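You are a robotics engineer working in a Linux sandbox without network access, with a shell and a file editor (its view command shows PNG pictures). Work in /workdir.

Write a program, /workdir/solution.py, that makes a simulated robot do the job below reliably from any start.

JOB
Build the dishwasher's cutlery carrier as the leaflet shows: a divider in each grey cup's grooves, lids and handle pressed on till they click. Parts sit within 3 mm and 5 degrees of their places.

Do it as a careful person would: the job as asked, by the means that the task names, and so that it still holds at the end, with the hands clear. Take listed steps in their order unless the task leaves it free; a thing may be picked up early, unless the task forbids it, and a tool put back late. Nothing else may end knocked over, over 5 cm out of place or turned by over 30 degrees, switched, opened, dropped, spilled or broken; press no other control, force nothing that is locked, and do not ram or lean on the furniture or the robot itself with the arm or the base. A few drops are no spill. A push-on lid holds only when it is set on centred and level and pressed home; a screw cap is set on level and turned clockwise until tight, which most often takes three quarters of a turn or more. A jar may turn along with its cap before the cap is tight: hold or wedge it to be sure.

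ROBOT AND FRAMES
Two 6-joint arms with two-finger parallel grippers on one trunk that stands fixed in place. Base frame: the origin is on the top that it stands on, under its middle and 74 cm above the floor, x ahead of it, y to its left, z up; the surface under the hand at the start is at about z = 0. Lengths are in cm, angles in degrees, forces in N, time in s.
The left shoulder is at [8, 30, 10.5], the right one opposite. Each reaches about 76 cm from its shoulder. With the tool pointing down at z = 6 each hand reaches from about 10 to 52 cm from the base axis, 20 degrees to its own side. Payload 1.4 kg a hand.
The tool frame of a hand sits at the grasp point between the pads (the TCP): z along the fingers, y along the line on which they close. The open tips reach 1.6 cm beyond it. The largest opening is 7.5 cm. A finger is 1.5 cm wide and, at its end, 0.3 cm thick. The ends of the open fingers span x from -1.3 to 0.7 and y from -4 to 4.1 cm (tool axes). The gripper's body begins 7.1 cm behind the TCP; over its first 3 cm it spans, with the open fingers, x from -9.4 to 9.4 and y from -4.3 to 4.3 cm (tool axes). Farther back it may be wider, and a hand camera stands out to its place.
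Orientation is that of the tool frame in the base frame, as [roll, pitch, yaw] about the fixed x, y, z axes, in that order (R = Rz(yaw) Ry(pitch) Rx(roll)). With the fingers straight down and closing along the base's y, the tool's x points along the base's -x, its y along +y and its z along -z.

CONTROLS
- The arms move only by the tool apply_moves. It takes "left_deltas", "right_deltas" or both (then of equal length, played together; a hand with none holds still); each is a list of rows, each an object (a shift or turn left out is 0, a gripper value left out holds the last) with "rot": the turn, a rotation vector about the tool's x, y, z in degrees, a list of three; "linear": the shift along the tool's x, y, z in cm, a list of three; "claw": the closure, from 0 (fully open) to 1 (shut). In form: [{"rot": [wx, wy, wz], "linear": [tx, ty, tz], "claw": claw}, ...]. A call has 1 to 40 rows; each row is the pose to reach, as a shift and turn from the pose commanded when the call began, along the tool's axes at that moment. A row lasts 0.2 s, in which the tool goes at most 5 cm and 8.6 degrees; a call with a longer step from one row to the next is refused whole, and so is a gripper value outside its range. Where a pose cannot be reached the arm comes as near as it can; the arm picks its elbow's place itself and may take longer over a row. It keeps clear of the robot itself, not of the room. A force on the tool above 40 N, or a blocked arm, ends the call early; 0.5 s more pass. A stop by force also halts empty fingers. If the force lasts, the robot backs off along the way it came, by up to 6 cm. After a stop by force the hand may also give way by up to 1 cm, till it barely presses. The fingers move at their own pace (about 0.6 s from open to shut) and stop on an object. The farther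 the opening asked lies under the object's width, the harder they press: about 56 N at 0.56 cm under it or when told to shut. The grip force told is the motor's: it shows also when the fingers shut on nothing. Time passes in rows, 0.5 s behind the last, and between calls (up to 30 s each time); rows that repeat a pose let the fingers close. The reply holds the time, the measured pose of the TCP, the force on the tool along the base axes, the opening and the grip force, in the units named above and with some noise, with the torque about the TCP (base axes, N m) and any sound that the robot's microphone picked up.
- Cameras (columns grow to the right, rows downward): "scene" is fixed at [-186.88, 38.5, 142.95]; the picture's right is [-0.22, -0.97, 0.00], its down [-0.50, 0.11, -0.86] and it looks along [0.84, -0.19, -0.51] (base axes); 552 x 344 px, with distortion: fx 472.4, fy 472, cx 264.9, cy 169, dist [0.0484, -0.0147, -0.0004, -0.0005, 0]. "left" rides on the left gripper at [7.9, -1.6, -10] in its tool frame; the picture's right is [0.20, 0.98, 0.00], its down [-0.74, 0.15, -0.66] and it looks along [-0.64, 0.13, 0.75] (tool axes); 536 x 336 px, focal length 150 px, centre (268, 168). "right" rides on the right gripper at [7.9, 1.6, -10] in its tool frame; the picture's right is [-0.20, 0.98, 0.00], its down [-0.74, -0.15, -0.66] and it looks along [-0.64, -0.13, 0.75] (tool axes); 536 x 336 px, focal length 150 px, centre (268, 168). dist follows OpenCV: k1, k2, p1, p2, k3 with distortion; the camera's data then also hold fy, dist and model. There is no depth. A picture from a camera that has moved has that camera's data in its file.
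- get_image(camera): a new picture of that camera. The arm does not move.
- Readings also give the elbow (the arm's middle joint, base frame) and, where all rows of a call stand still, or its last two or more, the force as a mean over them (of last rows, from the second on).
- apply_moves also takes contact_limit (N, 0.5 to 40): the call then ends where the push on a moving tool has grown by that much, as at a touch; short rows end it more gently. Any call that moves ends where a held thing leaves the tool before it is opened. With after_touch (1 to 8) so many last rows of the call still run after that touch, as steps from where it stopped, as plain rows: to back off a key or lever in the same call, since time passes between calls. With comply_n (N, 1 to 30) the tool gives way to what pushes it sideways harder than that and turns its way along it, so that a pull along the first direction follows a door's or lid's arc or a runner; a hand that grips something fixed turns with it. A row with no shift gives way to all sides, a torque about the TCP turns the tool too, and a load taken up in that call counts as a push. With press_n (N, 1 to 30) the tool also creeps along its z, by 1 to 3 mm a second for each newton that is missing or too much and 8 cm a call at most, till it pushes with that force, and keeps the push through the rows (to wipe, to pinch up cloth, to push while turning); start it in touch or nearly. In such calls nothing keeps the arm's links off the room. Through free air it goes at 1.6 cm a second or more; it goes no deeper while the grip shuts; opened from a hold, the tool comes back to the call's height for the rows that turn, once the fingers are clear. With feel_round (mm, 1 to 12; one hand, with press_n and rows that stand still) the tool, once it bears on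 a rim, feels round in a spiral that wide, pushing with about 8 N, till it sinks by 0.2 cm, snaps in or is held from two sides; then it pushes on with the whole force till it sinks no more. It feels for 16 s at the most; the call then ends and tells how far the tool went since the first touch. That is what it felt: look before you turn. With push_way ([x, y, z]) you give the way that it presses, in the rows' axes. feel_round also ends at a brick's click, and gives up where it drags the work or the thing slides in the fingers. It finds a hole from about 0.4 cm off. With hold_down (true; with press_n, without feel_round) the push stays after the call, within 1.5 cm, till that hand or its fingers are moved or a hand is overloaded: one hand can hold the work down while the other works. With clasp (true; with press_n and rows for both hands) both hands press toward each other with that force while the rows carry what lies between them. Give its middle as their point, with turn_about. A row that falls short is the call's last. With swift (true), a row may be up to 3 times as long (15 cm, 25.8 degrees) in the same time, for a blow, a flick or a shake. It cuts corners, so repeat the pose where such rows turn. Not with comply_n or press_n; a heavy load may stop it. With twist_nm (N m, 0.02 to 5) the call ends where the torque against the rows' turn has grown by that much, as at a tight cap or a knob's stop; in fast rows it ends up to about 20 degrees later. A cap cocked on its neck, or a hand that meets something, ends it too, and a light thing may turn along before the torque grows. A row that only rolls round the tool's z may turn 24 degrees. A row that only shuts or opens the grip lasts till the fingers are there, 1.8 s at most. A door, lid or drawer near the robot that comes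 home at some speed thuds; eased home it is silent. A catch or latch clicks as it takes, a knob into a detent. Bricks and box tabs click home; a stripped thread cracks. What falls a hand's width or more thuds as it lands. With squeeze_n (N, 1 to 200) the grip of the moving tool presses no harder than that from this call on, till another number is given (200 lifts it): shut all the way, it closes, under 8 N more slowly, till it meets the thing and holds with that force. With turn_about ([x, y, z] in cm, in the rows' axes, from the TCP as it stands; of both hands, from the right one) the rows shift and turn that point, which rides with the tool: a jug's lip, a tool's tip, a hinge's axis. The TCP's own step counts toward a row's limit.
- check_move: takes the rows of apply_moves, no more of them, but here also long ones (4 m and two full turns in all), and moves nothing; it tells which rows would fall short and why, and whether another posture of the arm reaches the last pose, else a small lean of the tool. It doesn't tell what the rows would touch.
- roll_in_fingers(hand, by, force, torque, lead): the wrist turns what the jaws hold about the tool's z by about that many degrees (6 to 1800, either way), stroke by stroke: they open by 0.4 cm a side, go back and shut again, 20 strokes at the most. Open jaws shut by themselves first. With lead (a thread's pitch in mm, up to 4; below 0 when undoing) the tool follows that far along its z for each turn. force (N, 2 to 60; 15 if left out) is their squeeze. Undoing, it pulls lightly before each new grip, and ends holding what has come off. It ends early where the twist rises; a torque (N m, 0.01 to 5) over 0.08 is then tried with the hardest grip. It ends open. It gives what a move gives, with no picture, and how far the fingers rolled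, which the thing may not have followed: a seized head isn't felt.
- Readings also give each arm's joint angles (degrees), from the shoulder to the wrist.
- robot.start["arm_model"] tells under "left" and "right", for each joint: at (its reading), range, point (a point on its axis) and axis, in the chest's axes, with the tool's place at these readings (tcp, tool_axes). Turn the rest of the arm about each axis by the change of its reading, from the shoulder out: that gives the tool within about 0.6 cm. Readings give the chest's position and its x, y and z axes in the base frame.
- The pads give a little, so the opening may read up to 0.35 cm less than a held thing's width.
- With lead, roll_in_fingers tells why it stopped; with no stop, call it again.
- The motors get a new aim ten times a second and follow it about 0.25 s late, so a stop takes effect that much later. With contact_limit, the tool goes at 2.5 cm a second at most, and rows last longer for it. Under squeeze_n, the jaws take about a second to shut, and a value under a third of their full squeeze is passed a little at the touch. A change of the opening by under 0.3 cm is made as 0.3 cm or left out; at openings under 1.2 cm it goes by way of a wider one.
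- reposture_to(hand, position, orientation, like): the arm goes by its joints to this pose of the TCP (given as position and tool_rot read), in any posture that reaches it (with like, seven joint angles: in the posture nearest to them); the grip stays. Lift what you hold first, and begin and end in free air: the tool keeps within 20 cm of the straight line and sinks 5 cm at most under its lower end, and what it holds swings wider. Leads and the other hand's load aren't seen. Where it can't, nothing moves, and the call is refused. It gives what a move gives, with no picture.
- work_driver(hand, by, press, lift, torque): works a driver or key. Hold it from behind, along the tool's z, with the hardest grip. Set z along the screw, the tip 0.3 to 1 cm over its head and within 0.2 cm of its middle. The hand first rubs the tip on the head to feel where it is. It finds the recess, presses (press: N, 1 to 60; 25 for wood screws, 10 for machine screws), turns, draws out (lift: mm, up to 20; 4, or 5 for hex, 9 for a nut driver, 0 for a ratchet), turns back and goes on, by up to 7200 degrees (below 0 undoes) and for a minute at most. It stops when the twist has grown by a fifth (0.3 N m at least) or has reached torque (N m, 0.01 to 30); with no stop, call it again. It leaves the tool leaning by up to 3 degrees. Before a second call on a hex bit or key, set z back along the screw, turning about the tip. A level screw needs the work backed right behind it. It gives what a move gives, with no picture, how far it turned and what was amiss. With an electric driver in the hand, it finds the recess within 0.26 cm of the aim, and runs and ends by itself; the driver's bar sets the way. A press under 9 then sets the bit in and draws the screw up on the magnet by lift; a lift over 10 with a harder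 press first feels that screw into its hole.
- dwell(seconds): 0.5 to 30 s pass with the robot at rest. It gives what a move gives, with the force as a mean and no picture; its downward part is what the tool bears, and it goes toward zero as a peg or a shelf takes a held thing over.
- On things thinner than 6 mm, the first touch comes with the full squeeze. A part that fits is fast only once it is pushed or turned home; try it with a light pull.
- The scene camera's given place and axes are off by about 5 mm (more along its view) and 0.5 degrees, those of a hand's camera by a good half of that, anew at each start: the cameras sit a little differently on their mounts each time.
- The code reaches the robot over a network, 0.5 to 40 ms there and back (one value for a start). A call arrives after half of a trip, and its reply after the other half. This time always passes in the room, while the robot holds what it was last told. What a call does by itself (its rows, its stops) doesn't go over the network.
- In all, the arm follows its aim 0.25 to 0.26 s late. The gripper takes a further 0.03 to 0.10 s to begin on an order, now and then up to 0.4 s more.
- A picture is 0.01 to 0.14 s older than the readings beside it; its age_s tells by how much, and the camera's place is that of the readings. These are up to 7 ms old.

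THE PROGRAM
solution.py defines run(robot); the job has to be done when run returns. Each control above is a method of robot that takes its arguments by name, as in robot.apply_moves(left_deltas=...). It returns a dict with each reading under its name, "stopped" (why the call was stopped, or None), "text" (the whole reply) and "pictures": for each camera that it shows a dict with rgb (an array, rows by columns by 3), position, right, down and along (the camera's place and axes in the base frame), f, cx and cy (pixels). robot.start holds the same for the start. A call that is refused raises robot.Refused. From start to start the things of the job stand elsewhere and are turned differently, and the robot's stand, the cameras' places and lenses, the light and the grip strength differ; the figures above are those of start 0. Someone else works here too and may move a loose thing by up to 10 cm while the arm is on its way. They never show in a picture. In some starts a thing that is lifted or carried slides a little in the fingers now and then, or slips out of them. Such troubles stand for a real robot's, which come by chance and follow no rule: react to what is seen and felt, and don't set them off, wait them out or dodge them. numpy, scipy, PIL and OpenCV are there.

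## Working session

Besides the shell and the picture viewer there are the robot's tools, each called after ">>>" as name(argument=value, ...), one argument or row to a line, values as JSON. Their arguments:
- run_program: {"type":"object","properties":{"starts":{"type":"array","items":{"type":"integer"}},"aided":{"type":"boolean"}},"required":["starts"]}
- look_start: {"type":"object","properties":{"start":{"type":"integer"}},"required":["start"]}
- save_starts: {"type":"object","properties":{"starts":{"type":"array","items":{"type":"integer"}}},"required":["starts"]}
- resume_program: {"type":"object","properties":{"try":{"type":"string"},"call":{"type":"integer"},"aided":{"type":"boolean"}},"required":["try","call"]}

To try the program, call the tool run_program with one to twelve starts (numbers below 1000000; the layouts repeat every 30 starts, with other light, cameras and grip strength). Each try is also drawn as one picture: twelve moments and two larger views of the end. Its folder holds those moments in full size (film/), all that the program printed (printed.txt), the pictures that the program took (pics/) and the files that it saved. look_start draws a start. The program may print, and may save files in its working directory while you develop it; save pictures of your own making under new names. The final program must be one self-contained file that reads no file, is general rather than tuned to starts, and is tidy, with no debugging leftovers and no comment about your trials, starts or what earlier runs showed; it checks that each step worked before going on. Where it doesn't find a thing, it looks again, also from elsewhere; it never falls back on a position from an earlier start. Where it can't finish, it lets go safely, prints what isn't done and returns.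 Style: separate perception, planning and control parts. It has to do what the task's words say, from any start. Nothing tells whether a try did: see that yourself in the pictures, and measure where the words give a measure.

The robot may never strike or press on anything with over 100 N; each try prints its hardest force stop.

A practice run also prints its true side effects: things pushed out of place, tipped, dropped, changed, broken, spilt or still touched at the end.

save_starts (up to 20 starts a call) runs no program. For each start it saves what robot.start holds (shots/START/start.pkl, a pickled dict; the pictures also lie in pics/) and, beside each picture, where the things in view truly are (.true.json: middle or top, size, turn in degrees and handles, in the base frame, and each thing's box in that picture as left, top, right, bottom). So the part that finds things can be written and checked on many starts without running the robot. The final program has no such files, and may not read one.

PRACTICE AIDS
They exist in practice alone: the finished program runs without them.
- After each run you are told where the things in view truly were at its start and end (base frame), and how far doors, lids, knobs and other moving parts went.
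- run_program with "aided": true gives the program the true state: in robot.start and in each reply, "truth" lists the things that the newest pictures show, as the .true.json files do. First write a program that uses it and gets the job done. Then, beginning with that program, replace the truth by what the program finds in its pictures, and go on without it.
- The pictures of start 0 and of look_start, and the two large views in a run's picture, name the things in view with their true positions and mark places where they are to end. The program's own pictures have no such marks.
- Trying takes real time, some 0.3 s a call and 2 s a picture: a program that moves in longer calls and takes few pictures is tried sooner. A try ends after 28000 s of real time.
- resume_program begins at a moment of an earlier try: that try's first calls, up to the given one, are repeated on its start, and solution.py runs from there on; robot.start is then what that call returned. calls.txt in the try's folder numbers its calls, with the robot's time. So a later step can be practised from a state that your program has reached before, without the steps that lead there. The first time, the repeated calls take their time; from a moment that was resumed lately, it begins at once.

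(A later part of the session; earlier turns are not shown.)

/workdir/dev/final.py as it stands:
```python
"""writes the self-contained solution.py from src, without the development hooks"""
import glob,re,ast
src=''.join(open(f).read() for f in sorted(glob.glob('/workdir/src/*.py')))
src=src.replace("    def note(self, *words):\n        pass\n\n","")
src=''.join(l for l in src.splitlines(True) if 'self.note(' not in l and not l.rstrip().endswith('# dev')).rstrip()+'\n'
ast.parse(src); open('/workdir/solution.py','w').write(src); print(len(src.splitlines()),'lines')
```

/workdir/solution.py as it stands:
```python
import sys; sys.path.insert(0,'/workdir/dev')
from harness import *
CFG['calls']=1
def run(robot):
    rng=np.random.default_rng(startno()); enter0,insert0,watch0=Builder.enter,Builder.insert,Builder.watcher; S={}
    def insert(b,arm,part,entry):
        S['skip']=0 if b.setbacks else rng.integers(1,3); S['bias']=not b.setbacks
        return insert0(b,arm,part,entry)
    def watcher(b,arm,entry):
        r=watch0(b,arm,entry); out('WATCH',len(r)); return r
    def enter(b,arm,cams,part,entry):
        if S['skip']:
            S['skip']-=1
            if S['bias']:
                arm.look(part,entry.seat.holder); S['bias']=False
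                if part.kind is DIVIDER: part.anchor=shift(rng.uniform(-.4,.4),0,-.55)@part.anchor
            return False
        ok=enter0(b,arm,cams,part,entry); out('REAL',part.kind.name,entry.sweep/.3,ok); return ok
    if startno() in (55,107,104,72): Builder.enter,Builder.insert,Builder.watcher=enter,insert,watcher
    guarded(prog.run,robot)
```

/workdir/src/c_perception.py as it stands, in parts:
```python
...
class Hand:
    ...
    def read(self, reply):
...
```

```bash
cd /workdir; for r in runs/025_*; do echo $r $(grep -c "attempt failed" $r/trace.txt) $(grep -c "meet the other" $r/trace.txt) $(grep "^REAL.*False" $r/trace.txt | tr '\n' ';') $(grep -c "WATCH 0" $r/trace.txt); done; grep -n "^\[\|REAL\|WATCH\|find\|SLIP" runs/025_start107/trace.txt | sed -n '/divider/,$p' | cut -c1-150 | head -70; python3 dev/t_liderr.py | grep ^025 | cut -c1-150
```

```text
runs/025_start101 4 0 0
runs/025_start104 18 0 0
runs/025_start107 18 0 REAL divider 1.00 False;REAL divider 1.20 False;REAL divider 1.40 False;REAL divider 1.20 False;REAL divider 1.00 False; 0
runs/025_start110 1 0 0
runs/025_start55 19 0 0
runs/025_start72 19 0 REAL mesh lid 1.40 False; 0
runs/025_start77 1 0 0
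runs/025_start86 0 0 0
22:  find divider_stand0 True 16 pics ['0.36', '0.18', '0.12'] [ 25.9  -35.97] -1 err [ 0.3  -0.17] 10s
23:  find handle_stand0 True 16 pics ['0.46', '0.24', '0.21'] [ 35.17 -45.11] -6 err [ 0.47 -0.21] 8s
24:  find leaflet0 True 16 pics ['0.54', '0.26', '0.24'] [ 52.17 -21.98] 92 err - 9s
25:  find grey_cup0 True 16 pics ['0.50', '0.52', '0.43'] [23.2  22.17] 77 err [ 0.5  -0.32] 6s
26:  find grey_cup1 True 16 pics ['0.51', '0.45', '0.09'] [34.3  11.85] 106 err [ 0.3  -0.45] 6s
27:  find grey_cup2 True 16 pics ['0.53', '0.25', '0.08'] [40.44 22.53] 170 err [ 0.34 -0.57] 5s
28:[64.8 #36] grey cup left cost 1.43 [ 0.   -4.35  8.9 ] [1 1]
35:[102.5 #42] width 0.21
40:[109.8 #46] attempt failed
48:[119.7 #53] level 1.50 1.58 [-0.06  0.    1.56  0.21  0.07  0.07]
49:REAL grey cup 1.20 True
51:[121.5 #54] lowered -0.06
56:[129.5 #58] grey cup right cost 2.23 [-2.75  2.    8.9 ] [-1 -1]
63:[138.5 #64] width 0.21
68:[145.0 #68] attempt failed
70:[147.3 #69] attempt failed
79:[158.5 #77] level 1.50 1.36 [0.08 0.1  1.32 0.36 0.17 0.03]
80:REAL grey cup 1.40 True
82:[160.3 #78] lowered 0.06
86:[163.4 #81] grey cup right cost 4.40 [ 0.   -4.35  8.9 ] [-1  1]
93:[172.2 #87] width 0.21
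98:[179.6 #91] attempt failed
100:[181.7 #92] attempt failed
109:[192.7 #100] level 1.50 1.81 [-0.04  0.07  1.76  0.27 -0.46 -0.03]
110:REAL grey cup 1.40 True
112:[194.6 #101] lowered 0.09
117:[203.8 #105] green cup left cost 5.28 [0.   4.35 8.9 ] [28.  6.]
124:[212.2 #111] width 0.21
134:[226.6 #120] green cup right cost 1.44 [-2.75 -2.    8.9 ] [-1  1]
137:[230.3 #122] SETBACK Setback('the green cup is not where it was')
145:  find green_cup0 True 3 pics ['0.58', '0.15', '0.15', '0.40', '0.43', '0.26', '0.28', '0.48', '0.40', '0.47', '0.45', '0.00'] [20.47  6.43] 123 e
147:[258.1 #133] green cup right cost 1.74 [-2.75 -2.    8.9 ] [-1  1]
156:[269.2 #141] width 0.21
166:[284.1 #150] level 1.50 1.67 [-0.01  0.01  1.66  0.16  0.    0.03]
167:REAL green cup 1.00 True
169:[285.9 #151] lowered -0.04
173:[289.0 #154] divider right cost 2.75 [0.  0.  8.2] [-1  1]
180:[296.6 #160] width 0.21
185:[302.7 #164] attempt failed
188:WATCH 1
199:[319.3 #177] level 8.85 8.64 [-0.03 -0.03  8.63  0.27  0.09 -0.05]
203:[324.3 #180] level 7.75 7.70 [-0.01  0.02  7.69  0.01  0.15 -0.08]
204:REAL divider 1.20 True
207:[334.5 #182] lowered 0.02
211:[337.6 #185] haul green cup right 1.60 [ 21.27 -19.14]
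218:[348.9 #191] width 0.21
223:[355.0 #195] divider right cost 3.45 [0.  0.  8.2] [-1  1]
230:[363.1 #201] width 0.21
235:[368.9 #205] attempt failed
238:WATCH 1
240:  SLIP frame0 [-0.13  0.31 -0.   -0.02 -0.01  1.4 ]
250:[386.9 #218] level 8.85 8.83 [0.07 0.15 8.83 0.27 0.04 0.58]
254:[392.3 #221] level 7.75 7.83 [ 0.61  0.01  7.78 -0.18 -1.01  0.29]
255:REAL divider 1.20 True
258:[402.9 #223] lowered -0.06
262:[406.0 #226] SETBACK Setback('no way to seat a divider')
269:  find divider_stand0 True 3 pics ['0.40', '0.18', '0.27'] [ 25.88 -35.87] -1 err [ 0.28 -0.17] 1s
270:[423.9 #235] divider right cost 3.57 [0.  0.  8.7] None
278:[436.7 #242] width 0.21
281:[438.2 #244] hand over divider left 4.11 False [ 0.  -0.   0.7] [36.39  3.05 32.87]
283:  SLIP divider0 [  2.92  -0.06  -1.63  -0.17 -16.73   0.21]
293:[458.0 #254] width 0.17
298:[467.1 #258] hand over divider right 2.22 False [0.  0.  8.2] [26.42  4.24 30.38]
302:  SLIP divider0 [-0.43  0.04  1.85 -0.01 15.89  0.16]
310:[481.5 #268] width 0.21
315:[488.9 #272] divider right cost 1.82 [0.14 0.09 8.12] [-1  1]
323:[500.5 #279] level 8.85 10.13 [-0.39 -0.04 10.04  1.11  1.98 -0.17]
324:REAL divider 1.00 False
325:[500.5 #279] attempt failed
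328:WATCH 1
025_start101 -0.11,+0.06 +0.06,+0.08 -0.04,+0.04 +0.16,-0.08X +0.38,-0.11X +0.33,-0.01X | 
025_start104 -0.04,+0.10 -0.01,-0.02 -0.01,+0.09 -0.09,+0.07 | 
025_start107 +0.06,-0.02 -0.07,-0.03 -0.13,+0.02 -0.05,-0.11 | 
025_start110 -0.07,-0.01 -0.01,-0.01 -0.05,-0.02 -0.06,+0.01 | 
025_start55 -0.42,-0.04 +0.08,+0.09 -0.35,+0.04 +0.33,+0.07 | 
025_start72 -0.09,-0.02 -0.08,+0.05 -0.02,-0.09 +0.03,+0.08X +0.11,+0.03 | 
025_start77 -0.04,+0.00 -0.01,+0.01 -0.05,+0.01 +0.04,-0.01 | 
025_start86 -0.00,-0.00 -0.05,+0.05 +0.06,+0.08 +0.03,-0.09 | 
```

```bash
cd /workdir; sed -n '281,400p' runs/025_start107/trace.txt | grep -v "^   #" | cut -c1-230 | head -64
```

```text
[438.2 #244] hand over divider left 4.11 False [ 0.  -0.   0.7] [36.39  3.05 32.87]
  SLIP divider0 [  2.92  -0.06  -1.63  -0.17 -16.73   0.21]
  pic99 #246 t=446.3 r jump 0.26 0.56  divider0:0.54/44/0.67 e=[-0.88  1.6  -0.01] 16.2 tilt 97.7/100 others 0.72 0.72 0.58 0.58 0.62
  pic100 #248 t=450.6 l jump 0.05 0.37  divider0:0.54/80/1.00 e=[0.29 1.28 0.18] 7.5 tilt 99.5/100 others 0.69 0.76 0.70 0.81 0.75
  pic101 #250 t=452.5 l jump 0.10 0.21  divider0:0.52/87/1.00 e=[0.19 1.22 0.16] 9.6 tilt 99.2/100 others 0.69 0.80 0.70 0.67 0.69
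  pic102 #252 t=454.4 l jump 0.06 0.20  divider0:0.46/89/1.00 e=[0.35 1.05 0.16] 8.3 tilt 99.4/100 others 0.68 0.77 0.70 0.66 0.71
[458.0 #254] width 0.17
  pic103 #258 t=467.1 l jump 0.01 0.07  divider0:0.51/59/0.65 e=[0.51 1.   0.  ] 14.0 tilt 97.7/101 others 0.71 0.69 0.59 0.79 0.70
[467.1 #258] hand over divider right 2.22 False [0.  0.  8.2] [26.42  4.24 30.38]
  pic104 #260 t=470.5 l jump 0.25 0.65  divider0:0.35/61/0.65 BAD e=[ 0.37  0.95 -0.16] 14.1 tilt 80.8/83 others 0.00 0.67 0.70 0.72 0.53
  SLIP divider0 [-0.43  0.04  1.85 -0.01 15.89  0.16]
  pic105 #262 t=474.6 r jump 0.24 0.34  divider0:0.56/83/0.99 e=[-0.29 -0.74  0.02] -1.8 tilt 81.9/83 others 0.64 0.00 0.65 0.72 0.53
  pic106 #264 t=476.7 r jump 0.16 0.40  divider0:0.60/84/0.99 e=[-0.31 -0.81 -0.  ] -1.6 tilt 81.9/83 others 0.00 0.64 0.71 0.64 0.63
  pic107 #266 t=478.5 r jump 0.07 0.15  divider0:0.60/86/0.99 e=[-0.35 -0.96  0.03] -1.5 tilt 82.0/83 others 0.00 0.65 0.70 0.64 0.63
[481.5 #268] width 0.21
  pic108 #272 t=488.9 r jump 0.07 0.14  divider0:0.67/53/0.60 e=[-0.25 -0.95 -0.02] -1.6 tilt 82.0/82 others 0.64 0.72 0.00 0.68 0.69
[488.9 #272] divider right cost 1.82 [0.14 0.09 8.12] [-1  1]
  pic109 #274 t=493.6 r jump 0.06 0.23  divider0:0.72/54/0.60 e=[ 0.24 -0.91  0.35] 0.1 tilt 11.5/10 grey_cup0:0.74/219/0.69 e=[ 0.35 -0.31 -0.05] 0.2 tilt 0.1/0 others 0.00 0.67 0.64 0.60
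  pic110 #276 t=495.2 r jump 0.03 0.11  divider0:0.74/53/0.60 e=[ 0.27 -0.91  0.32] 0.2 tilt 11.7/11 grey_cup0:0.72/243/0.69 e=[ 0.35 -0.31 -0.05] 0.2 tilt 0.1/0 others 0.00 0.65 0.63 0.66
  pic111 #279 t=500.5 r jump 0.10 0.41  divider0:0.62/53/0.60 e=[ 0.24 -0.98  0.34] 0.1 tilt 2.2/2 grey_cup0:0.48/264/0.71 e=[ 0.34 -0.62 -0.25] 0.2 tilt 0.1/4 others 0.00 0.56 0.57 0.68
[500.5 #279] level 8.85 10.13 [-0.39 -0.04 10.04  1.11  1.98 -0.17]
REAL divider 1.00 False
[500.5 #279] attempt failed
WATCH 1
  pic113 #283 t=509.6 r jump 0.06 0.27  divider0:0.71/53/0.61 e=[ 0.27 -1.16  0.31] -0.5 tilt 11.5/11 grey_cup0:0.73/223/0.69 e=[ 0.38 -0.38 -0.05] 0.2 tilt 0.1/0 others 0.00 0.66 0.63 0.67
  pic114 #284 t=509.6 l jump 0.36 0.41  divider0:0.34/96/0.83 BAD e=[ 0.29 -1.17  0.32] -0.7 tilt 11.5/11 grey_cup0:0.63/135/0.63 e=[ 0.39 -0.38 -0.05] -0.0 tilt 0.1/0 others 0.66 0.67 0.57 0.70
  pic115 #286 t=511.7 r jump 0.03 0.09  divider0:0.74/53/0.61 e=[ 0.26 -1.15  0.36] -0.9 tilt 11.8/12 grey_cup0:0.73/234/0.69 e=[ 0.39 -0.38 -0.05] -0.0 tilt 0.1/0 others 0.00 0.65 0.63 0.66
  pic116 #287 t=511.7 l jump 0.07 0.08  divider0:0.41/96/0.83 BAD e=[ 0.25 -1.15  0.36] -0.9 tilt 11.8/12 grey_cup0:0.55/128/0.50 e=[ 0.37 -0.38 -0.05] -0.1 tilt 0.1/0 others 0.65 0.66 0.56 0.79
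  pic117 #290 t=517.6 r jump 0.10 0.49  divider0:0.70/53/0.61 e=[ 0.25 -1.12  0.46] -0.5 tilt 2.0/2 grey_cup0:0.48/266/0.71 e=[ 0.27 -0.69 -0.24] -0.1 tilt 0.1/4 others 0.00 0.56 0.63 0.66
  pic118 #291 t=517.6 l jump 0.01 0.02  divider0:0.45/99/0.83 BAD e=[ 0.25 -1.12  0.46] -0.5 tilt 2.0/2 grey_cup0:0.37/124/0.48 BAD e=[ 0.26 -0.58 -0.24] -0.1 tilt 0.1/4 others 0.56 0.62 0.24 0.79
[517.6 #291] level 8.85 10.12 [-0.08  0.09 10.05  1.39  1.51 -0.46]
REAL divider 1.20 False
[517.6 #291] attempt failed
  pic119 #293 t=520.2 r jump 0.05 0.23  divider0:0.71/53/0.61 e=[ 0.19 -1.23  0.37] -0.6 tilt 12.3/12 grey_cup0:0.72/227/0.69 e=[ 0.41 -0.53 -0.04] 0.1 tilt 0.1/0 others 0.00 0.68 0.63 0.70
  pic120 #294 t=520.2 l jump 0.01 0.01  divider0:0.40/94/0.82 BAD e=[ 0.15 -1.21  0.37] -0.8 tilt 12.3/12 grey_cup0:0.61/134/0.63 e=[ 0.35 -0.5  -0.04] -0.1 tilt 0.1/0 others 0.67 0.66 0.58 0.79
  pic121 #297 t=523.2 r jump 0.05 0.17  divider0:0.71/53/0.61 e=[ 0.26 -1.3   0.4 ] -0.4 tilt 11.7/11 grey_cup0:0.72/234/0.69 e=[ 0.35 -0.5  -0.04] -0.1 tilt 0.1/0 others 0.00 0.65 0.63 0.68
  pic122 #298 t=523.2 l jump 0.00 0.01  divider0:0.39/94/0.82 BAD e=[ 0.16 -1.3   0.4 ] -0.5 tilt 11.7/11 grey_cup0:0.60/129/0.51 e=[ 0.35 -0.5  -0.04] -0.2 tilt 0.1/0 others 0.68 0.67 0.58 0.79
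  pic123 #302 t=530.0 r jump 0.12 0.38  divider0:0.70/53/0.61 e=[ 0.24 -0.91  0.52] -0.8 tilt 2.1/2 grey_cup0:0.45/273/0.71 BAD e=[ 0.26 -0.72 -0.24] -0.1 tilt 0.1/4 others 0.00 0.56 0.57 0.54
  pic124 #303 t=530.0 l jump 0.02 0.03  divider0:0.48/103/0.86 e=[ 0.24 -1.   -0.11] -0.8 tilt 1.4/2 grey_cup0:0.46/119/0.47 e=[ 0.17 -0.56 -0.24] -0.0 tilt 0.1/4 others 0.57 0.52 0.23 0.79
[530.0 #303] level 8.85 9.61 [-0.1   0.16  9.58  1.39  0.61 -0.76]
REAL divider 1.40 False
[530.0 #303] attempt failed
  pic125 #305 t=533.1 r jump 0.02 0.15  divider0:0.61/58/0.65 e=[ 0.33 -1.03 -0.23] -0.6 tilt 13.7/13 grey_cup0:0.73/243/0.69 e=[ 0.41 -0.32 -0.04] 0.0 tilt 0.1/0 others 0.00 0.69 0.61 0.70
  pic126 #306 t=533.1 l jump 0.01 0.01  divider0:0.36/98/0.87 BAD e=[ 0.33 -1.08 -0.24] -0.8 tilt 13.6/13 grey_cup0:0.58/136/0.63 e=[ 0.39 -0.4  -0.04] -0.2 tilt 0.1/0 others 0.66 0.67 0.57 0.79
  pic127 #309 t=536.1 r jump 0.08 0.23  divider0:0.66/60/0.65 e=[ 0.3  -1.13 -0.13] -0.4 tilt 11.8/11 grey_cup0:0.71/250/0.70 e=[ 0.39 -0.4  -0.04] -0.2 tilt 0.1/0 others 0.00 0.65 0.60 0.72
  pic128 #310 t=536.1 l jump 0.03 0.07  divider0:0.46/99/0.87 e=[ 0.3  -1.12 -0.17] -0.3 tilt 11.1/11 grey_cup0:0.62/130/0.51 e=[ 0.39 -0.4  -0.04] -0.2 tilt 0.1/0 others 0.68 0.67 0.58 0.79
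  pic129 #313 t=541.9 r jump 0.13 0.36  divider0:0.63/59/0.65 e=[ 0.29 -0.86 -0.04] -0.4 tilt 1.8/1 grey_cup0:0.46/270/0.71 e=[ 0.3  -0.72 -0.24] -0.2 tilt 0.1/4 others 0.00 0.57 0.58 0.53
  pic130 #314 t=541.9 l jump 0.00 0.02  divider0:0.40/103/0.87 BAD e=[ 0.28 -0.86 -0.04] -0.4 tilt 1.8/1 grey_cup0:0.27/116/0.46 BAD e=[ 0.29 -0.73 -0.24] -0.2 tilt 0.1/4 others 0.32!grey_cup1/163/0.6 0.67 0.59 0.80
[541.9 #314] level 8.85 9.74 [-0.4   0.01  9.66  0.65  1.72 -0.23]
REAL divider 1.20 False
[541.9 #314] attempt failed
[552.1 #317] SETBACK Setback('the divider does not go in')
[552.1 #317] divider right cost 1.84 [-0.11  0.11  8.65] [-1  1]
  pic131 #319 t=553.3 r jump 0.06 0.17  divider0:0.66/57/0.65 e=[ 0.33 -1.01 -0.09] -0.3 tilt 12.0/11 grey_cup0:0.72/225/0.70 e=[ 0.47 -0.4  -0.04] -0.0 tilt 0.1/0 others 0.00 0.67 0.60 0.70
  pic132 #322 t=556.0 r jump 0.02 0.12  divider0:0.67/59/0.65 e=[ 0.38 -1.12 -0.08] 0.2 tilt 11.7/11 grey_cup0:0.72/234/0.69 e=[ 0.49 -0.43 -0.04] -0.1 tilt 0.1/0 others 0.00 0.65 0.66 0.72
  pic133 #325 t=561.5 r jump 0.12 0.39  divider0:0.68/59/0.65 e=[ 0.3  -1.1  -0.05] -0.2 tilt 1.2/1 grey_cup0:0.49/268/0.71 e=[ 0.37 -0.62 -0.24] 0.0 tilt 0.1/4 others 0.00 0.55 0.64 0.65
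[561.5 #325] level 8.85 9.69 [-0.09  0.09  9.65  0.89  0.9  -0.25]
REAL divider 1.00 False
[561.5 #325] attempt failed
WATCH 1
  pic135 #329 t=570.2 r jump 0.05 0.17  divider0:0.62/58/0.65 e=[ 0.32 -1.3  -0.08] -0.5 tilt 9.4/12 grey_cup0:0.71/250/0.70 e=[ 0.48 -0.42 -0.04] 0.1 tilt 0.1/0 others 0.00 0.65 0.60 0.72
  SLIP divider0 [-0.98  0.03  0.    0.24  1.87 -0.38]
  pic136 #330 t=570.2 l jump 0.16 0.07  divider0:0.68/194/0.90 e=[ 0.33 -0.48  0.06] -1.2 tilt 11.3/12 grey_cup0:0.67/241/0.77 e=[ 0.43 -0.44 -0.04] -0.3 tilt 0.1/0 others 0.67 0.43 0.65 0.81
  pic137 #332 t=572.4 r jump 0.02 0.08  divider0:0.68/60/0.61 e=[ 0.3  -1.04  0.13] -0.9 tilt 11.4/12 grey_cup0:0.73/240/0.69 e=[ 0.43 -0.43 -0.04] -0.3 tilt 0.1/0 others 0.00 0.63 0.69 0.61
```

```bash
cd /workdir; grep -n "attempt failed" runs/025_start101/trace.txt; awk '/mesh lid right/{f=1} f' runs/025_start101/trace.txt | grep -v "^   #" | cut -c1-220 | head -40
```

```text
324:[465.0 #282] attempt failed
333:[473.8 #289] attempt failed
342:[482.8 #296] attempt failed
386:[539.5 #335] attempt failed
[443.9 #266] mesh lid right cost 2.71 [0.  0.  2.8] [1 1]
  pic94 #268 t=446.8 r jump 0.11 0.24  mesh_lid0:0.78/120/0.96 e=[0.15 0.21 0.01] 0.6 tilt 0.0/0 others 0.80 0.71 0.69 0.00 0.79
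  pic95 #270 t=448.5 r jump 0.04 0.17  mesh_lid0:0.73/130/0.95 e=[0.15 0.21 0.01] 0.6 tilt 0.0/0 others 0.81 0.68 0.00 0.67 0.32
[451.5 #272] width 1.10
  pic96 #274 t=453.2 r jump 0.11 0.07  mesh_lid0:0.72/126/0.73 e=[ 0.27  0.33 -0.06] 0.4 tilt 0.8/1 others 0.71 0.78 0.00 0.65 0.94
  pic97 #276 t=457.0 r jump 0.06 0.24  mesh_lid0:0.76/108/0.73 e=[ 0.51  0.14 -0.04] 0.6 tilt 4.4/5 green_cup0:0.67/250/0.54 e=[ 0.53  0.34 -0.05] 0.1 tilt 0.1/0 others 0.62 0.00 0.90 0.00
  pic98 #278 t=458.8 r jump 0.03 0.23  mesh_lid0:0.68/106/0.77 e=[ 0.42  0.2  -0.08] 0.6 tilt 8.5/11 green_cup0:0.84/155/0.35 e=[ 0.53  0.34 -0.05] 0.1 tilt 0.1/0 others 0.63 0.00 0.90 0.00
  pic99 #282 t=465.0 r jump 0.04 0.17  mesh_lid0:0.72/118/0.77 e=[ 0.37  0.13 -0.09] 0.7 tilt 1.6/3 green_cup0:0.58/179/0.36 e=[ 0.44  0.24 -0.15] 0.1 tilt 0.1/2 others 0.66 0.00 0.00 0.87
[465.0 #282] level 0.00 0.79 [-0.07 -0.38  0.66 -1.6  -0.28 -0.46]
[465.0 #282] attempt failed
  pic100 #284 t=466.9 r jump 0.05 0.19  mesh_lid0:0.72/107/0.77 e=[ 0.43  0.13 -0.11] 1.2 tilt 8.0/10 green_cup0:0.68/179/0.46 e=[ 0.51  0.38 -0.05] 0.9 tilt 0.1/0 others 0.65 0.00 0.87 0.00
  pic101 #286 t=468.4 r jump 0.05 0.14  mesh_lid0:0.69/107/0.77 e=[ 0.38 -0.    0.13] 1.2 tilt 8.0/11 green_cup0:0.82/162/0.36 e=[ 0.53  0.35 -0.05] 0.8 tilt 0.1/0 others 0.65 0.00 0.00 0.87
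  pic102 #289 t=473.8 r jump 0.07 0.25  mesh_lid0:0.68/114/0.77 e=[0.45 0.06 0.06] 0.5 tilt 2.2/4 green_cup0:0.51/202/0.44 e=[ 0.4   0.31 -0.25] -0.0 tilt 0.1/2 others 0.67 0.00 0.00 0.89
[473.8 #289] level 0.00 0.87 [-0.08 -0.62  0.71 -2.14 -0.07 -0.43]
[473.8 #289] attempt failed
  pic103 #291 t=475.7 r jump 0.04 0.12  mesh_lid0:0.72/107/0.77 e=[ 0.37  0.18 -0.05] 1.1 tilt 8.5/11 green_cup0:0.72/177/0.45 e=[ 0.5   0.4  -0.05] 0.8 tilt 0.1/0 others 0.66 0.00 0.90 0.00
  pic104 #293 t=477.2 r jump 0.04 0.11  mesh_lid0:0.65/106/0.77 e=[0.46 0.06 0.04] 0.9 tilt 8.4/11 green_cup0:0.83/159/0.36 e=[ 0.52  0.38 -0.05] 0.7 tilt 0.1/0 others 0.67 0.00 0.00 0.89
  pic105 #296 t=482.8 r jump 0.05 0.12  mesh_lid0:0.76/106/0.77 e=[ 0.38  0.16 -0.13] 0.5 tilt 1.3/3 green_cup0:0.76/159/0.30 e=[ 0.37  0.41 -0.15] -0.2 tilt 0.1/1 others 0.69 0.00 0.00 0.82
[482.8 #296] level -0.00 0.72 [-0.35 -0.2   0.62 -1.28  0.24 -0.32]
[482.8 #296] attempt failed
  pic106 #298 t=484.7 r jump 0.02 0.08  mesh_lid0:0.67/106/0.77 e=[ 0.47  0.11 -0.06] 1.2 tilt 7.9/10 green_cup0:0.69/178/0.46 e=[ 0.49  0.39 -0.05] -0.1 tilt 0.1/0 others 0.67 0.00 0.84 0.00
  pic107 #300 t=486.2 r jump 0.04 0.09  mesh_lid0:0.64/106/0.77 e=[ 0.45  0.1  -0.02] 1.0 tilt 8.6/11 green_cup0:0.83/157/0.36 e=[ 0.5   0.37 -0.05] -0.1 tilt 0.1/0 others 0.65 0.00 0.00 0.89
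  pic108 #303 t=491.6 r jump 0.07 0.25  mesh_lid0:0.80/120/0.77 e=[ 0.51  0.11 -0.03] 1.0 tilt 0.5/2 green_cup0:0.82/143/0.24 e=[ 0.55  0.45 -0.05] 1.0 tilt 0.1/1 others 0.67 0.00 0.88 0.00
[491.6 #303] level -0.00 0.36 [-0.14  0.01  0.32 -0.49 -0.23  0.02]
[500.2 #308] lowered 0.20
  pic109 #311 t=503.3 r jump 0.11 0.21  mesh_lid0:0.79/128/1.00 e=[ 0.55  0.49 -0.14] 0.9 tilt 0.0/0 others 0.71 0.74 0.91 0.00 0.76
[503.3 #311] handle right cost 2.38 [ 0.   0.  16.5] [-1  1]
  pic110 #313 t=507.4 r jump 0.12 0.66  handle0:0.64/183/0.65 e=[ 0.47  0.36 -0.08] -0.6 tilt 0.1/0 others 0.83 0.67 0.75 0.00 0.00
  pic111 #315 t=508.8 r jump 0.08 0.15  handle0:0.65/192/0.66 e=[ 0.46  0.36 -0.08] -0.6 tilt 0.1/0 others 0.81 0.65 0.78 0.00 0.00
[512.0 #317] width 2.32
  pic112 #319 t=513.6 r jump 0.03 0.07  handle0:0.60/126/0.32 e=[ 0.52  0.43 -0.12] -0.5 tilt 1.1/1 others 0.69 0.82 0.80 0.00 0.00
  pic113 #321 t=517.3 r jump 0.15 0.07  handle0:0.37/122/0.32 BAD e=[ 0.43  0.36 -0.29] 0.2 tilt 14.9/15 frame0:0.00/0/0.00 BAD e=[ 0.53  0.4  -0.02] -0.1 tilt 0.0/0 others 0.95 0.00 0.74 0.63
  pic115 #325 t=524.5 r jump 0.06 0.30  handle0:0.48/98/0.25 e=[ 0.38  0.31 -0.29] 0.1 tilt 16.0/16 frame0:0.62/76/0.15 e=[ 0.6   0.41 -0.02] -0.1 tilt 0.0/0 others 0.67 0.65 0.70 0.61
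  pic116 #326 t=524.5 l jump 0.35 0.52  handle0:0.66/472/0.79 e=[ 0.38  0.02 -0.4 ] -0.1 tilt 15.9/16 frame0:0.66/57/0.24 e=[ 0.61  0.39 -0.02] -0.3 tilt 0.0/0 others 0.81 0.77 0.56 0.83
  pic117 #329 t=527.2 r jump 0.06 0.09  handle0:0.50/99/0.25 BAD e=[ 0.49  0.03 -0.39] -0.3 tilt 15.9/16 frame0:0.73/73/0.15 e=[ 0.65  0.39 -0.02] -0.3 tilt 0.0/0 others 0.66 0.61 0.70 0.68
  pic118 #330 t=527.2 l jump 0.03 0.19  handle0:0.63/422/0.82 e=[ 0.47  0.05 -0.38] -0.2 tilt 15.8/16 frame0:0.66/62/0.28 e=[ 0.63  0.39 -0.02] -0.2 tilt 0.0/0 others 0.80 0.59 0.79 0.84
  pic119 #334 t=539.5 r jump 0.13 0.30  handle0:0.56/106/0.25 BAD e=[ 0.47  0.4  -0.36] -0.2 tilt 2.9/1 frame0:0.00/0/0.00 BAD e=[ 0.63  0.37 -0.02] -0.2 tilt 0.0/0 others 0.97 0.00 0.75 0.93
  pic120 #335 t=539.5 l jump 0.01 0.06  handle0:0.65/332/0.75 e=[ 0.41  0.02 -0.29] -0.1 tilt 1.2/1 frame0:0.65/63/0.28 e=[ 0.62  0.38 -0.02] -0.2 tilt 0.0/0 others 0.79 0.54 0.77 0.85
[539.5 #335] level 1.50 3.11 [ 0.53 -0.19  2.96 -1.03 -0.55  0.06]
[539.5 #335] attempt failed
```

```bash
cd /workdir; python3 dev/final.py; sed -n 1,45p solution.py; awk 'length>120' solution.py | head; grep -n "note\|# dev\|world.log\|\.detail\|open(\|truth\|TODO" solution.py; python3 - <<'F'
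import ast,re,collections
src=open('/workdir/solution.py').read(); t=ast.parse(src)
words=collections.Counter(re.findall(r'[A-Za-z_]\w*',src))
names=set()
for n in ast.walk(t):
    if isinstance(n,(ast.FunctionDef,ast.ClassDef)): names.add(n.name)
    if isinstance(n,ast.Name) and isinstance(n.ctx,ast.Store): names.add(n.id)
    if isinstance(n,ast.Attribute) and isinstance(n.ctx,ast.Store): names.add(n.attr)
    if isinstance(n,ast.alias): names.add(n.asname or n.name)
    if isinstance(n,ast.arg): names.add(n.arg)
print('used once:',[n for n in names if words[n]<2])
for f in ast.walk(t):
    if isinstance(f,ast.FunctionDef):
        st={n.id for n in ast.walk(f) if isinstance(n,ast.Name) and isinstance(n.ctx,ast.Store)}|{a.arg for a in f.args.args}; ld={n.id for n in ast.walk(f) if isinstance(n,ast.Name) and isinstance(n.ctx,ast.Load)}
        if st-ld-{'_','self'}: print(f.name,st-ld-{'_','self'})
F
```

```text
2369 lines
"""Builds the dishwasher's cutlery carrier: cups, dividers, lids and handle, in the leaflet's order.

Lengths are in cm and angles in degrees, unless a name says otherwise. A pose is a 4 x 4 matrix.
A twist is a small motion: a shift, then a rotation vector in radians.
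"""
import contextlib
import functools
import itertools

import cv2
import numpy as np
from scipy.linalg import block_diag
from scipy.spatial import cKDTree
from scipy.spatial.distance import cdist
from scipy.spatial.transform import Rotation


class Setback(Exception):
    """A step did not work out; the job looks again and goes on from what it sees."""


# ======================================================================================
# Geometry
# ======================================================================================

def shift(x, y, z):
    pose = np.eye(4)
    pose[:3, 3] = x, y, z
    return pose


def turn(axis, degrees):
    """The rotation about 'x', 'y' or 'z'; an array of angles gives an array of poses."""
    angle = np.radians(degrees)
    i, j = {"x": (1, 2), "y": (2, 0), "z": (0, 1)}[axis]
    pose = np.zeros(np.shape(angle) + (4, 4)) + np.eye(4)
    pose[..., i, i] = pose[..., j, j] = np.cos(angle)
    pose[..., j, i] = np.sin(angle)
    pose[..., i, j] = -np.sin(angle)
    return pose


def inverse(pose):
    result = np.zeros_like(pose)
    result[..., :3, :3] = np.swapaxes(pose[..., :3, :3], -1, -2)
used once: []
```

```bash
cd /workdir; cp solution.py dev/solution_026.py; cp -r src dev/src_v11
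```

```text
(no output)
```

>>> run_program(
  starts=[120,121,123,124,126,127,129,130],
)

```text
start 120: the program ran to its end; ended at 524 s after 323 calls; force stops 0; side effects: none; picture: runs/026_start120/film.png
truly, at the start (base frame, cm): carrier frame middle [20.3, -8.7, 1.8], turned -86.0 degrees; cutlery cup middle [7.6, 9.5, 5.0], turned -107.0 degrees; divider middle [26.8, -32.7, 5.7], turned 1.0 degrees; cutlery cup middle [35.9, 23.6, 5.0], turned 95.0 degrees; divider middle [34.6, -32.6, 5.7], turned 1.0 degrees; cutlery cup middle [17.6, 25.2, 5.0], turned 44.0 degrees; divider middle [42.4, -32.5, 5.7], turned 1.0 degrees; small-parts cup middle [38.3, 12.2, 5.0], turned 118.0 degrees; slotted lid middle [32.6, -23.2, 1.3], turned -93.0 degrees; slotted lid middle [38.0, -6.2, 1.3], turned -104.0 degrees; slotted lid middle [34.7, -15.1, 1.3], turned -92.0 degrees; mesh lid middle [35.9, 2.7, 1.3], turned -87.0 degrees; carrier handle middle [30.7, -42.8, 10.1], turned -4.0 degrees; divider stand middle [34.6, -32.6, 1.5], turned 1.0 degrees; hot handle middle [33.9, 34.0, 1.3], turned -70.0 degrees; dome nut middle [41.4, 39.0, 1.1], turned -90.0 degrees
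truly, at the end (base frame, cm): carrier frame middle [20.2, -8.6, 1.8], turned -86.0 degrees; cutlery cup middle [20.0, -5.5, 5.4], turned -86.0 degrees; divider middle [20.5, -11.7, 5.2], turned 94.0 degrees; cutlery cup middle [19.6, 0.7, 5.4], turned 94.0 degrees; divider middle [20.0, -5.4, 5.2], turned 94.0 degrees; cutlery cup middle [20.5, -11.7, 5.4], turned 94.0 degrees; divider middle [19.6, 0.8, 5.2], turned 94.0 degrees; small-parts cup middle [20.9, -18.0, 5.4], turned 94.0 degrees; slotted lid middle [20.5, -11.7, 11.1], turned -86.0 degrees; slotted lid middle [19.6, 0.7, 11.1], turned -86.0 degrees; slotted lid middle [20.0, -5.5, 11.1], turned -86.0 degrees; mesh lid middle [20.9, -18.0, 11.1], turned -86.0 degrees; carrier handle middle [20.2, -8.6, 9.3], turned 94.0 degrees; bell cover middle [24.9, 35.0, 1.4], turned -90.0 degrees; bell cover middle [24.9, 43.5, 1.4], turned -90.0 degrees; bonnet nut middle [17.4, 35.0, 0.8], turned -90.0 degrees
The carrier is built.

start 121: the program ran to its end; ended at 648 s after 381 calls; force stops 0; side effects: none; picture: runs/026_start121/film.png
truly, at the start (base frame, cm): carrier frame middle [20.7, -11.5, 1.8], turned 177.0 degrees; cutlery cup middle [14.2, 10.0, 5.0], turned -123.0 degrees; divider middle [22.0, -26.8, 5.7], turned -4.0 degrees; cutlery cup middle [33.0, 33.3, 5.0], turned 100.0 degrees; divider middle [29.8, -27.3, 5.7], turned -4.0 degrees; cutlery cup middle [18.9, 25.3, 5.0], turned -72.0 degrees; divider middle [37.5, -27.8, 5.7], turned -4.0 degrees; small-parts cup middle [31.8, 17.2, 5.0], turned -84.0 degrees; slotted lid middle [42.5, -17.9, 1.3], turned 108.0 degrees; slotted lid middle [45.9, -0.1, 1.3], turned -73.0 degrees; slotted lid middle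 [26.6, 2.2, 1.3], turned -38.0 degrees; mesh lid middle [44.9, 28.5, 1.3], turned 64.0 degrees; carrier handle middle [27.5, -36.3, 10.1], turned 2.0 degrees; divider stand middle [29.8, -27.3, 1.5], turned -4.0 degrees; hot handle middle [38.9, 44.0, 1.3], turned -70.0 degrees; bell cover middle [29.9, 45.0, 1.4], turned -90.0 degrees
truly, at the end (base frame, cm): carrier frame middle [22.5, -8.3, 1.8], turned -116.0 degrees; cutlery cup middle [26.6, 0.1, 5.4], turned -116.0 degrees; divider middle [21.1, -11.0, 5.2], turned 64.0 degrees; cutlery cup middle [23.9, -5.5, 5.4], turned 64.0 degrees; divider middle [26.6, 0.1, 5.2], turned 64.0 degrees; cutlery cup middle [21.1, -11.1, 5.4], turned -116.0 degrees; divider middle [23.9, -5.5, 5.2], turned 64.0 degrees; small-parts cup middle [18.4, -16.7, 5.4], turned -116.0 degrees; slotted lid middle [26.6, 0.1, 11.1], turned -116.0 degrees; slotted lid middle [21.1, -11.1, 11.1], turned -116.0 degrees; slotted lid middle [23.9, -5.5, 11.1], turned -117.0 degrees; mesh lid middle [18.4, -16.7, 11.1], turned -116.0 degrees; carrier handle middle [22.5, -8.3, 9.3], turned 64.0 degrees; filter housing middle [25.4, -52.0, 6.0], turned -90.0 degrees; handle stand middle [27.5, -36.3, 1.7], turned 2.0 degrees; filter housing middle [15.4, -52.0, 6.0], turned -90.0 degrees
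The carrier is built.

start 123: the program ran to its end; ended at 571 s after 347 calls; force stops 0; side effects: none; picture: runs/026_start123/film.png
truly, at the start (base frame, cm): carrier frame middle [18.5, -15.5, 1.8], turned -94.0 degrees; cutlery cup middle [22.8, 9.2, 5.0], turned 58.0 degrees; divider middle [30.4, -35.3, 5.7], turned 0.0 degrees; cutlery cup middle [55.4, 22.9, 5.0], turned 37.0 degrees; divider middle [38.2, -35.3, 5.7], turned 0.0 degrees; cutlery cup middle [6.8, 14.3, 5.0], turned 126.0 degrees; divider middle [46.0, -35.3, 5.7], turned 0.0 degrees; small-parts cup middle [38.0, 14.1, 5.0], turned -83.0 degrees; slotted lid middle [42.6, -21.0, 1.3], turned -100.0 degrees; slotted lid middle [36.9, -8.8, 1.3], turned -90.0 degrees; slotted lid middle [31.6, -18.6, 1.3], turned 172.0 degrees; mesh lid middle [40.8, 4.3, 1.3], turned -72.0 degrees; carrier handle middle [35.3, -44.2, 10.1], turned 1.0 degrees; hot handle middle [38.9, 34.0, 1.3], turned -70.0 degrees; divider stand middle [38.2, -35.3, 1.5], turned 0.0 degrees; bell cover middle [29.9, 35.0, 1.4], turned -90.0 degrees
truly, at the end (base frame, cm): carrier frame middle [21.2, -11.0, 1.8], turned -95.0 degrees; cutlery cup middle [22.1, -1.7, 5.4], turned 85.0 degrees; divider middle [21.0, -14.1, 5.2], turned 85.0 degrees; cutlery cup middle [21.0, -14.1, 5.4], turned -95.0 degrees; divider middle [22.0, -1.6, 5.2], turned 85.0 degrees; cutlery cup middle [21.4, -7.9, 5.4], turned 85.0 degrees; divider middle [21.5, -7.9, 5.2], turned 85.0 degrees; small-parts cup middle [20.5, -20.3, 5.4], turned -95.0 degrees; slotted lid middle [21.4, -7.9, 11.1], turned -95.0 degrees; slotted lid middle [22.1, -1.7, 11.1], turned -95.0 degrees; slotted lid middle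 [21.0, -14.1, 11.1], turned 85.0 degrees; mesh lid middle [20.5, -20.3, 11.1], turned -95.0 degrees; carrier handle middle [21.2, -11.0, 9.3], turned 85.0 degrees; bonnet nut middle [22.4, 35.0, 0.8], turned -90.0 degrees; bonnet nut middle [22.4, 43.5, 0.8], turned -90.0 degrees; bell cover middle [29.9, 35.0, 1.4], turned -90.0 degrees
The carrier is built.

start 124: the program ran to its end; ended at 549 s after 321 calls; force stops 0; side effects: none; picture: runs/026_start124/film.png
truly, at the start (base frame, cm): carrier frame middle [17.1, -2.6, 1.8], turned 113.0 degrees; cutlery cup middle [15.6, 19.9, 5.0], turned 24.0 degrees; divider middle [26.0, -23.3, 5.7], turned 14.0 degrees; cutlery cup middle [40.4, 33.5, 5.0], turned -98.0 degrees; divider middle [33.5, -21.4, 5.7], turned 13.0 degrees; cutlery cup middle [27.8, 28.5, 5.0], turned -135.0 degrees; divider middle [41.1, -19.3, 5.7], turned 13.0 degrees; small-parts cup middle [42.7, 22.7, 5.0], turned -177.0 degrees; slotted lid middle [33.3, -10.8, 1.3], turned -74.0 degrees; slotted lid middle [41.3, 4.2, 1.3], turned -98.0 degrees; slotted lid middle [41.3, -3.6, 1.3], turned -110.0 degrees; mesh lid middle [38.0, 12.3, 1.3], turned -78.0 degrees; carrier handle middle [37.6, -32.2, 10.2], turned 23.0 degrees; divider stand middle [33.6, -21.3, 1.5], turned 13.0 degrees; handle stand middle [37.3, -31.6, 1.7], turned 23.0 degrees; hot handle middle [38.9, 44.0, 1.3], turned -70.0 degrees
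truly, at the end (base frame, cm): carrier frame middle [17.2, -2.5, 1.8], turned 113.0 degrees; cutlery cup middle [18.4, -5.3, 5.4], turned -67.0 degrees; divider middle [18.4, -5.3, 5.2], turned 113.0 degrees; cutlery cup middle [16.0, 0.4, 5.4], turned 113.0 degrees; divider middle [13.5, 6.2, 5.2], turned 113.0 degrees; cutlery cup middle [13.5, 6.1, 5.4], turned 113.0 degrees; divider middle [16.0, 0.4, 5.2], turned 113.0 degrees; small-parts cup middle [20.8, -11.1, 5.4], turned 113.0 degrees; slotted lid middle [13.5, 6.1, 11.1], turned -67.0 degrees; slotted lid middle [16.0, 0.4, 11.1], turned -67.0 degrees; slotted lid middle [18.4, -5.3, 11.1], turned -67.0 degrees; mesh lid middle [20.8, -11.1, 11.1], turned -67.0 degrees; carrier handle middle [17.2, -2.5, 9.3], turned 113.0 degrees; filter housing middle [25.4, -52.0, 6.0], turned -90.0 degrees; filter housing middle [15.4, -52.0, 6.0], turned -90.0 degrees; bonnet nut middle [22.4, 45.0, 0.8], turned -90.0 degrees
The carrier is built.

start 126: the program ran to its end; ended at 814 s after 493 calls; force stops 0; side effects: none; picture: runs/026_start126/film.png
truly, at the start (base frame, cm): carrier frame middle [22.6, -12.4, 1.8], turned 87.0 degrees; cutlery cup middle [5.4, 12.7, 5.0], turned 13.0 degrees; divider middle [19.9, -38.5, 5.7], turned 4.0 degrees; cutlery cup middle [41.5, 17.9, 5.0], turned -83.0 degrees; divider middle [27.7, -38.0, 5.7], turned 4.0 degrees; cutlery cup middle [25.0, 11.0, 5.0], turned -139.0 degrees; divider middle [35.5, -37.5, 5.7], turned 4.0 degrees; small-parts cup middle [43.2, 8.3, 5.0], turned 79.0 degrees; slotted lid middle [37.5, -28.8, 1.3], turned -91.0 degrees; slotted lid middle [46.3, -11.1, 1.3], turned 90.0 degrees; slotted lid middle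 [45.6, -19.3, 1.3], turned -83.0 degrees; mesh lid middle [35.8, -1.7, 1.3], turned -67.0 degrees; carrier handle middle [43.9, -49.7, 10.1], turned 8.0 degrees; hot handle middle [38.9, 29.0, 1.3], turned -70.0 degrees; dome nut middle [46.4, 34.0, 1.1], turned -90.0 degrees; cold handle middle [38.9, 39.0, 1.3], turned -35.0 degrees
truly, at the end (base frame, cm): carrier frame middle [23.2, -11.2, 1.8], turned 85.0 degrees; cutlery cup middle [23.6, -8.1, 5.4], turned -95.0 degrees; divider middle [23.1, -14.2, 5.2], turned 85.0 degrees; cutlery cup middle [23.0, -14.3, 5.4], turned 85.0 degrees; divider middle [23.5, -8.1, 5.2], turned 85.0 degrees; cutlery cup middle [24.1, -1.9, 5.4], turned -95.0 degrees; divider middle [24.1, -1.8, 5.2], turned 85.0 degrees; small-parts cup middle [22.5, -20.5, 5.4], turned 85.0 degrees; slotted lid middle [23.6, -8.1, 11.1], turned -95.0 degrees; slotted lid middle [24.1, -1.9, 11.1], turned 85.0 degrees; slotted lid middle [23.0, -14.3, 11.1], turned -95.0 degrees; mesh lid middle [22.5, -20.5, 11.1], turned -95.0 degrees; carrier handle middle [23.2, -11.2, 9.3], turned 85.0 degrees; bell cover middle [29.9, 38.5, 1.4], turned -90.0 degrees; divider stand middle [27.7, -37.9, 1.5], turned 4.0 degrees; bonnet nut middle [22.4, 30.0, 0.8], turned -90.0 degrees
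Setback: the handle does not go in
Setback: the handle does not go in
The carrier is built.

start 127: the program ran to its end; ended at 770 s after 435 calls; force stops 0; side effects: none; picture: runs/026_start127/film.png
truly, at the start (base frame, cm): carrier frame middle [20.8, -20.3, 1.8], turned -88.0 degrees; cutlery cup middle [28.0, 11.8, 5.0], turned -165.0 degrees; divider middle [21.6, -43.5, 5.7], turned 0.0 degrees; cutlery cup middle [43.1, 12.0, 5.0], turned 135.0 degrees; divider middle [29.4, -43.5, 5.7], turned 0.0 degrees; cutlery cup middle [15.4, 8.6, 5.0], turned -52.0 degrees; divider middle [37.2, -43.5, 5.7], turned 0.0 degrees; small-parts cup middle [34.7, 0.9, 5.0], turned -91.0 degrees; slotted lid middle [36.9, -34.9, 1.3], turned -95.0 degrees; slotted lid middle [37.3, -16.0, 1.3], turned -98.0 degrees; slotted lid middle [39.1, -26.1, 1.3], turned -89.0 degrees; mesh lid middle [34.1, -7.5, 1.3], turned 91.0 degrees; carrier handle middle [28.1, -52.7, 10.1], turned 7.0 degrees; dome nut middle [41.4, 29.0, 1.1], turned -90.0 degrees; filter housing middle [20.4, -72.0, 6.0], turned -90.0 degrees; cold handle middle [33.9, 34.0, 1.3], turned -35.0 degrees
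truly, at the end (base frame, cm): carrier frame middle [21.3, -10.8, 1.8], turned -94.0 degrees; cutlery cup middle [21.6, -7.6, 5.4], turned -94.0 degrees; divider middle [21.6, -7.6, 5.2], turned 86.0 degrees; cutlery cup middle [21.1, -13.8, 5.4], turned 86.0 degrees; divider middle [22.1, -1.4, 5.2], turned -94.0 degrees; cutlery cup middle [22.1, -1.4, 5.4], turned -94.0 degrees; divider middle [21.1, -13.8, 5.2], turned 86.0 degrees; small-parts cup middle [20.7, -20.0, 5.4], turned -94.0 degrees; slotted lid middle [21.1, -13.8, 11.1], turned 86.0 degrees; slotted lid middle [21.6, -7.6, 11.1], turned -94.0 degrees; slotted lid middle [22.1, -1.4, 11.1], turned -94.0 degrees; mesh lid middle [20.7, -20.0, 11.1], turned 86.0 degrees; carrier handle middle [21.3, -10.8, 9.3], turned 86.0 degrees; bell cover middle [24.9, 33.5, 1.4], turned -90.0 degrees; divider stand middle [29.4, -43.4, 1.5], turned 0.0 degrees; bonnet nut middle [17.4, 33.5, 0.8], turned -90.0 degrees
Setback: the divider slipped out of the fingers
Setback: missed the divider
Setback: the slotted lid is not where it was
Setback: the mesh lid is not where it was
The carrier is built.

start 129: the program ran to its end; ended at 611 s after 372 calls; force stops 1, the hardest at 40 N; side effects: none; picture: runs/026_start129/film.png
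truly, at the start (base frame, cm): carrier frame middle [21.4, -14.9, 1.8], turned -90.0 degrees; cutlery cup middle [26.3, 6.5, 5.0], turned -10.0 degrees; divider middle [19.8, -37.7, 5.7], turned -4.0 degrees; cutlery cup middle [32.7, 17.4, 5.0], turned -84.0 degrees; divider middle [27.6, -38.2, 5.7], turned -4.0 degrees; cutlery cup middle [17.2, 20.5, 5.0], turned 92.0 degrees; divider middle [35.4, -38.7, 5.7], turned -4.0 degrees; small-parts cup middle [44.4, 11.1, 5.0], turned -13.0 degrees; slotted lid middle [33.6, -29.3, 1.3], turned 87.0 degrees; slotted lid middle [37.2, -3.7, 1.3], turned -152.0 degrees; slotted lid middle [33.6, -16.2, 1.3], turned -106.0 degrees; mesh lid middle [7.2, -15.4, 1.3], turned 3.0 degrees; carrier handle middle [30.3, -46.7, 10.1], turned 0.0 degrees; hot handle middle [33.9, 29.0, 1.3], turned -70.0 degrees; dome nut middle [41.4, 34.0, 1.1], turned -90.0 degrees; filter housing middle [10.4, -67.0, 6.0], turned -90.0 degrees
truly, at the end (base frame, cm): carrier frame middle [22.3, -10.6, 1.8], turned -93.0 degrees; cutlery cup middle [22.8, -1.3, 5.4], turned -93.0 degrees; divider middle [22.1, -13.7, 5.2], turned 87.0 degrees; cutlery cup middle [22.4, -7.5, 5.4], turned -93.0 degrees; divider middle [22.8, -1.2, 5.2], turned 87.0 degrees; cutlery cup middle [22.1, -13.7, 5.4], turned 87.0 degrees; divider middle [22.5, -7.4, 5.2], turned 87.0 degrees; small-parts cup middle [21.8, -19.9, 5.4], turned -93.0 degrees; slotted lid middle [22.8, -1.3, 11.1], turned 87.0 degrees; slotted lid middle [22.1, -13.7, 11.1], turned 87.0 degrees; slotted lid middle [22.4, -7.5, 11.1], turned -93.0 degrees; mesh lid middle [21.8, -19.9, 11.1], turned 87.0 degrees; carrier handle middle [22.3, -10.6, 9.3], turned 87.0 degrees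; bell cover middle [24.9, 38.5, 1.4], turned -90.0 degrees; divider stand middle [27.6, -38.2, 1.5], turned -3.0 degrees; bonnet nut middle [17.4, 38.5, 0.8], turned -90.0 degrees
Setback: the right arm was stopped on its way
Setback: the mesh lid slipped out of the fingers
The carrier is built.

start 130: the program ran to its end; ended at 575 s after 330 calls; force stops 0; side effects: none; picture: runs/026_start130/film.png
truly, at the start (base frame, cm): carrier frame middle [23.2, -31.9, 1.8], turned -95.0 degrees; cutlery cup middle [8.3, -15.8, 5.0], turned 85.0 degrees; divider middle [25.9, -53.5, 5.7], turned 3.0 degrees; cutlery cup middle [54.3, 0.3, 5.0], turned 135.0 degrees; divider middle [33.7, -53.2, 5.7], turned 3.0 degrees; cutlery cup middle [15.3, -1.9, 5.0], turned 85.0 degrees; divider middle [41.5, -52.8, 5.7], turned 3.0 degrees; small-parts cup middle [31.8, -9.8, 5.0], turned -109.0 degrees; slotted lid middle [41.6, -44.1, 1.3], turned -102.0 degrees; slotted lid middle [37.4, -25.5, 1.3], turned -81.0 degrees; slotted lid middle [43.0, -35.1, 1.3], turned -93.0 degrees; mesh lid middle [45.9, -16.6, 1.3], turned -88.0 degrees; carrier handle middle [33.5, -65.2, 10.1], turned 4.0 degrees; cold handle middle [38.9, 24.0, 1.3], turned -35.0 degrees; bell cover middle [29.9, 23.5, 1.4], turned -90.0 degrees; dome nut middle [46.4, 19.0, 1.1], turned -90.0 degrees
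truly, at the end (base frame, cm): carrier frame middle [22.1, -10.5, 1.8], turned -93.0 degrees; cutlery cup middle [22.2, -7.3, 5.4], turned -93.0 degrees; divider middle [21.9, -13.5, 5.2], turned 87.0 degrees; cutlery cup middle [21.9, -13.5, 5.4], turned 87.0 degrees; divider middle [22.2, -7.3, 5.2], turned 86.0 degrees; cutlery cup middle [22.7, -1.1, 5.4], turned 86.0 degrees; divider middle [22.7, -1.1, 5.2], turned 86.0 degrees; small-parts cup middle [21.5, -19.7, 5.4], turned -94.0 degrees; slotted lid middle [22.2, -7.3, 11.1], turned 87.0 degrees; slotted lid middle [22.7, -1.1, 11.1], turned -94.0 degrees; slotted lid middle [21.9, -13.5, 11.1], turned 87.0 degrees; mesh lid middle [21.5, -19.7, 11.1], turned -94.0 degrees; carrier handle middle [22.1, -10.5, 9.3], turned 86.0 degrees; faucet base middle [35.4, 46.0, 6.3], turned -90.0 degrees; bonnet nut middle [22.4, 23.5, 0.8], turned -90.0 degrees; bell cover middle [29.9, 23.5, 1.4], turned -90.0 degrees
The carrier is built.
```

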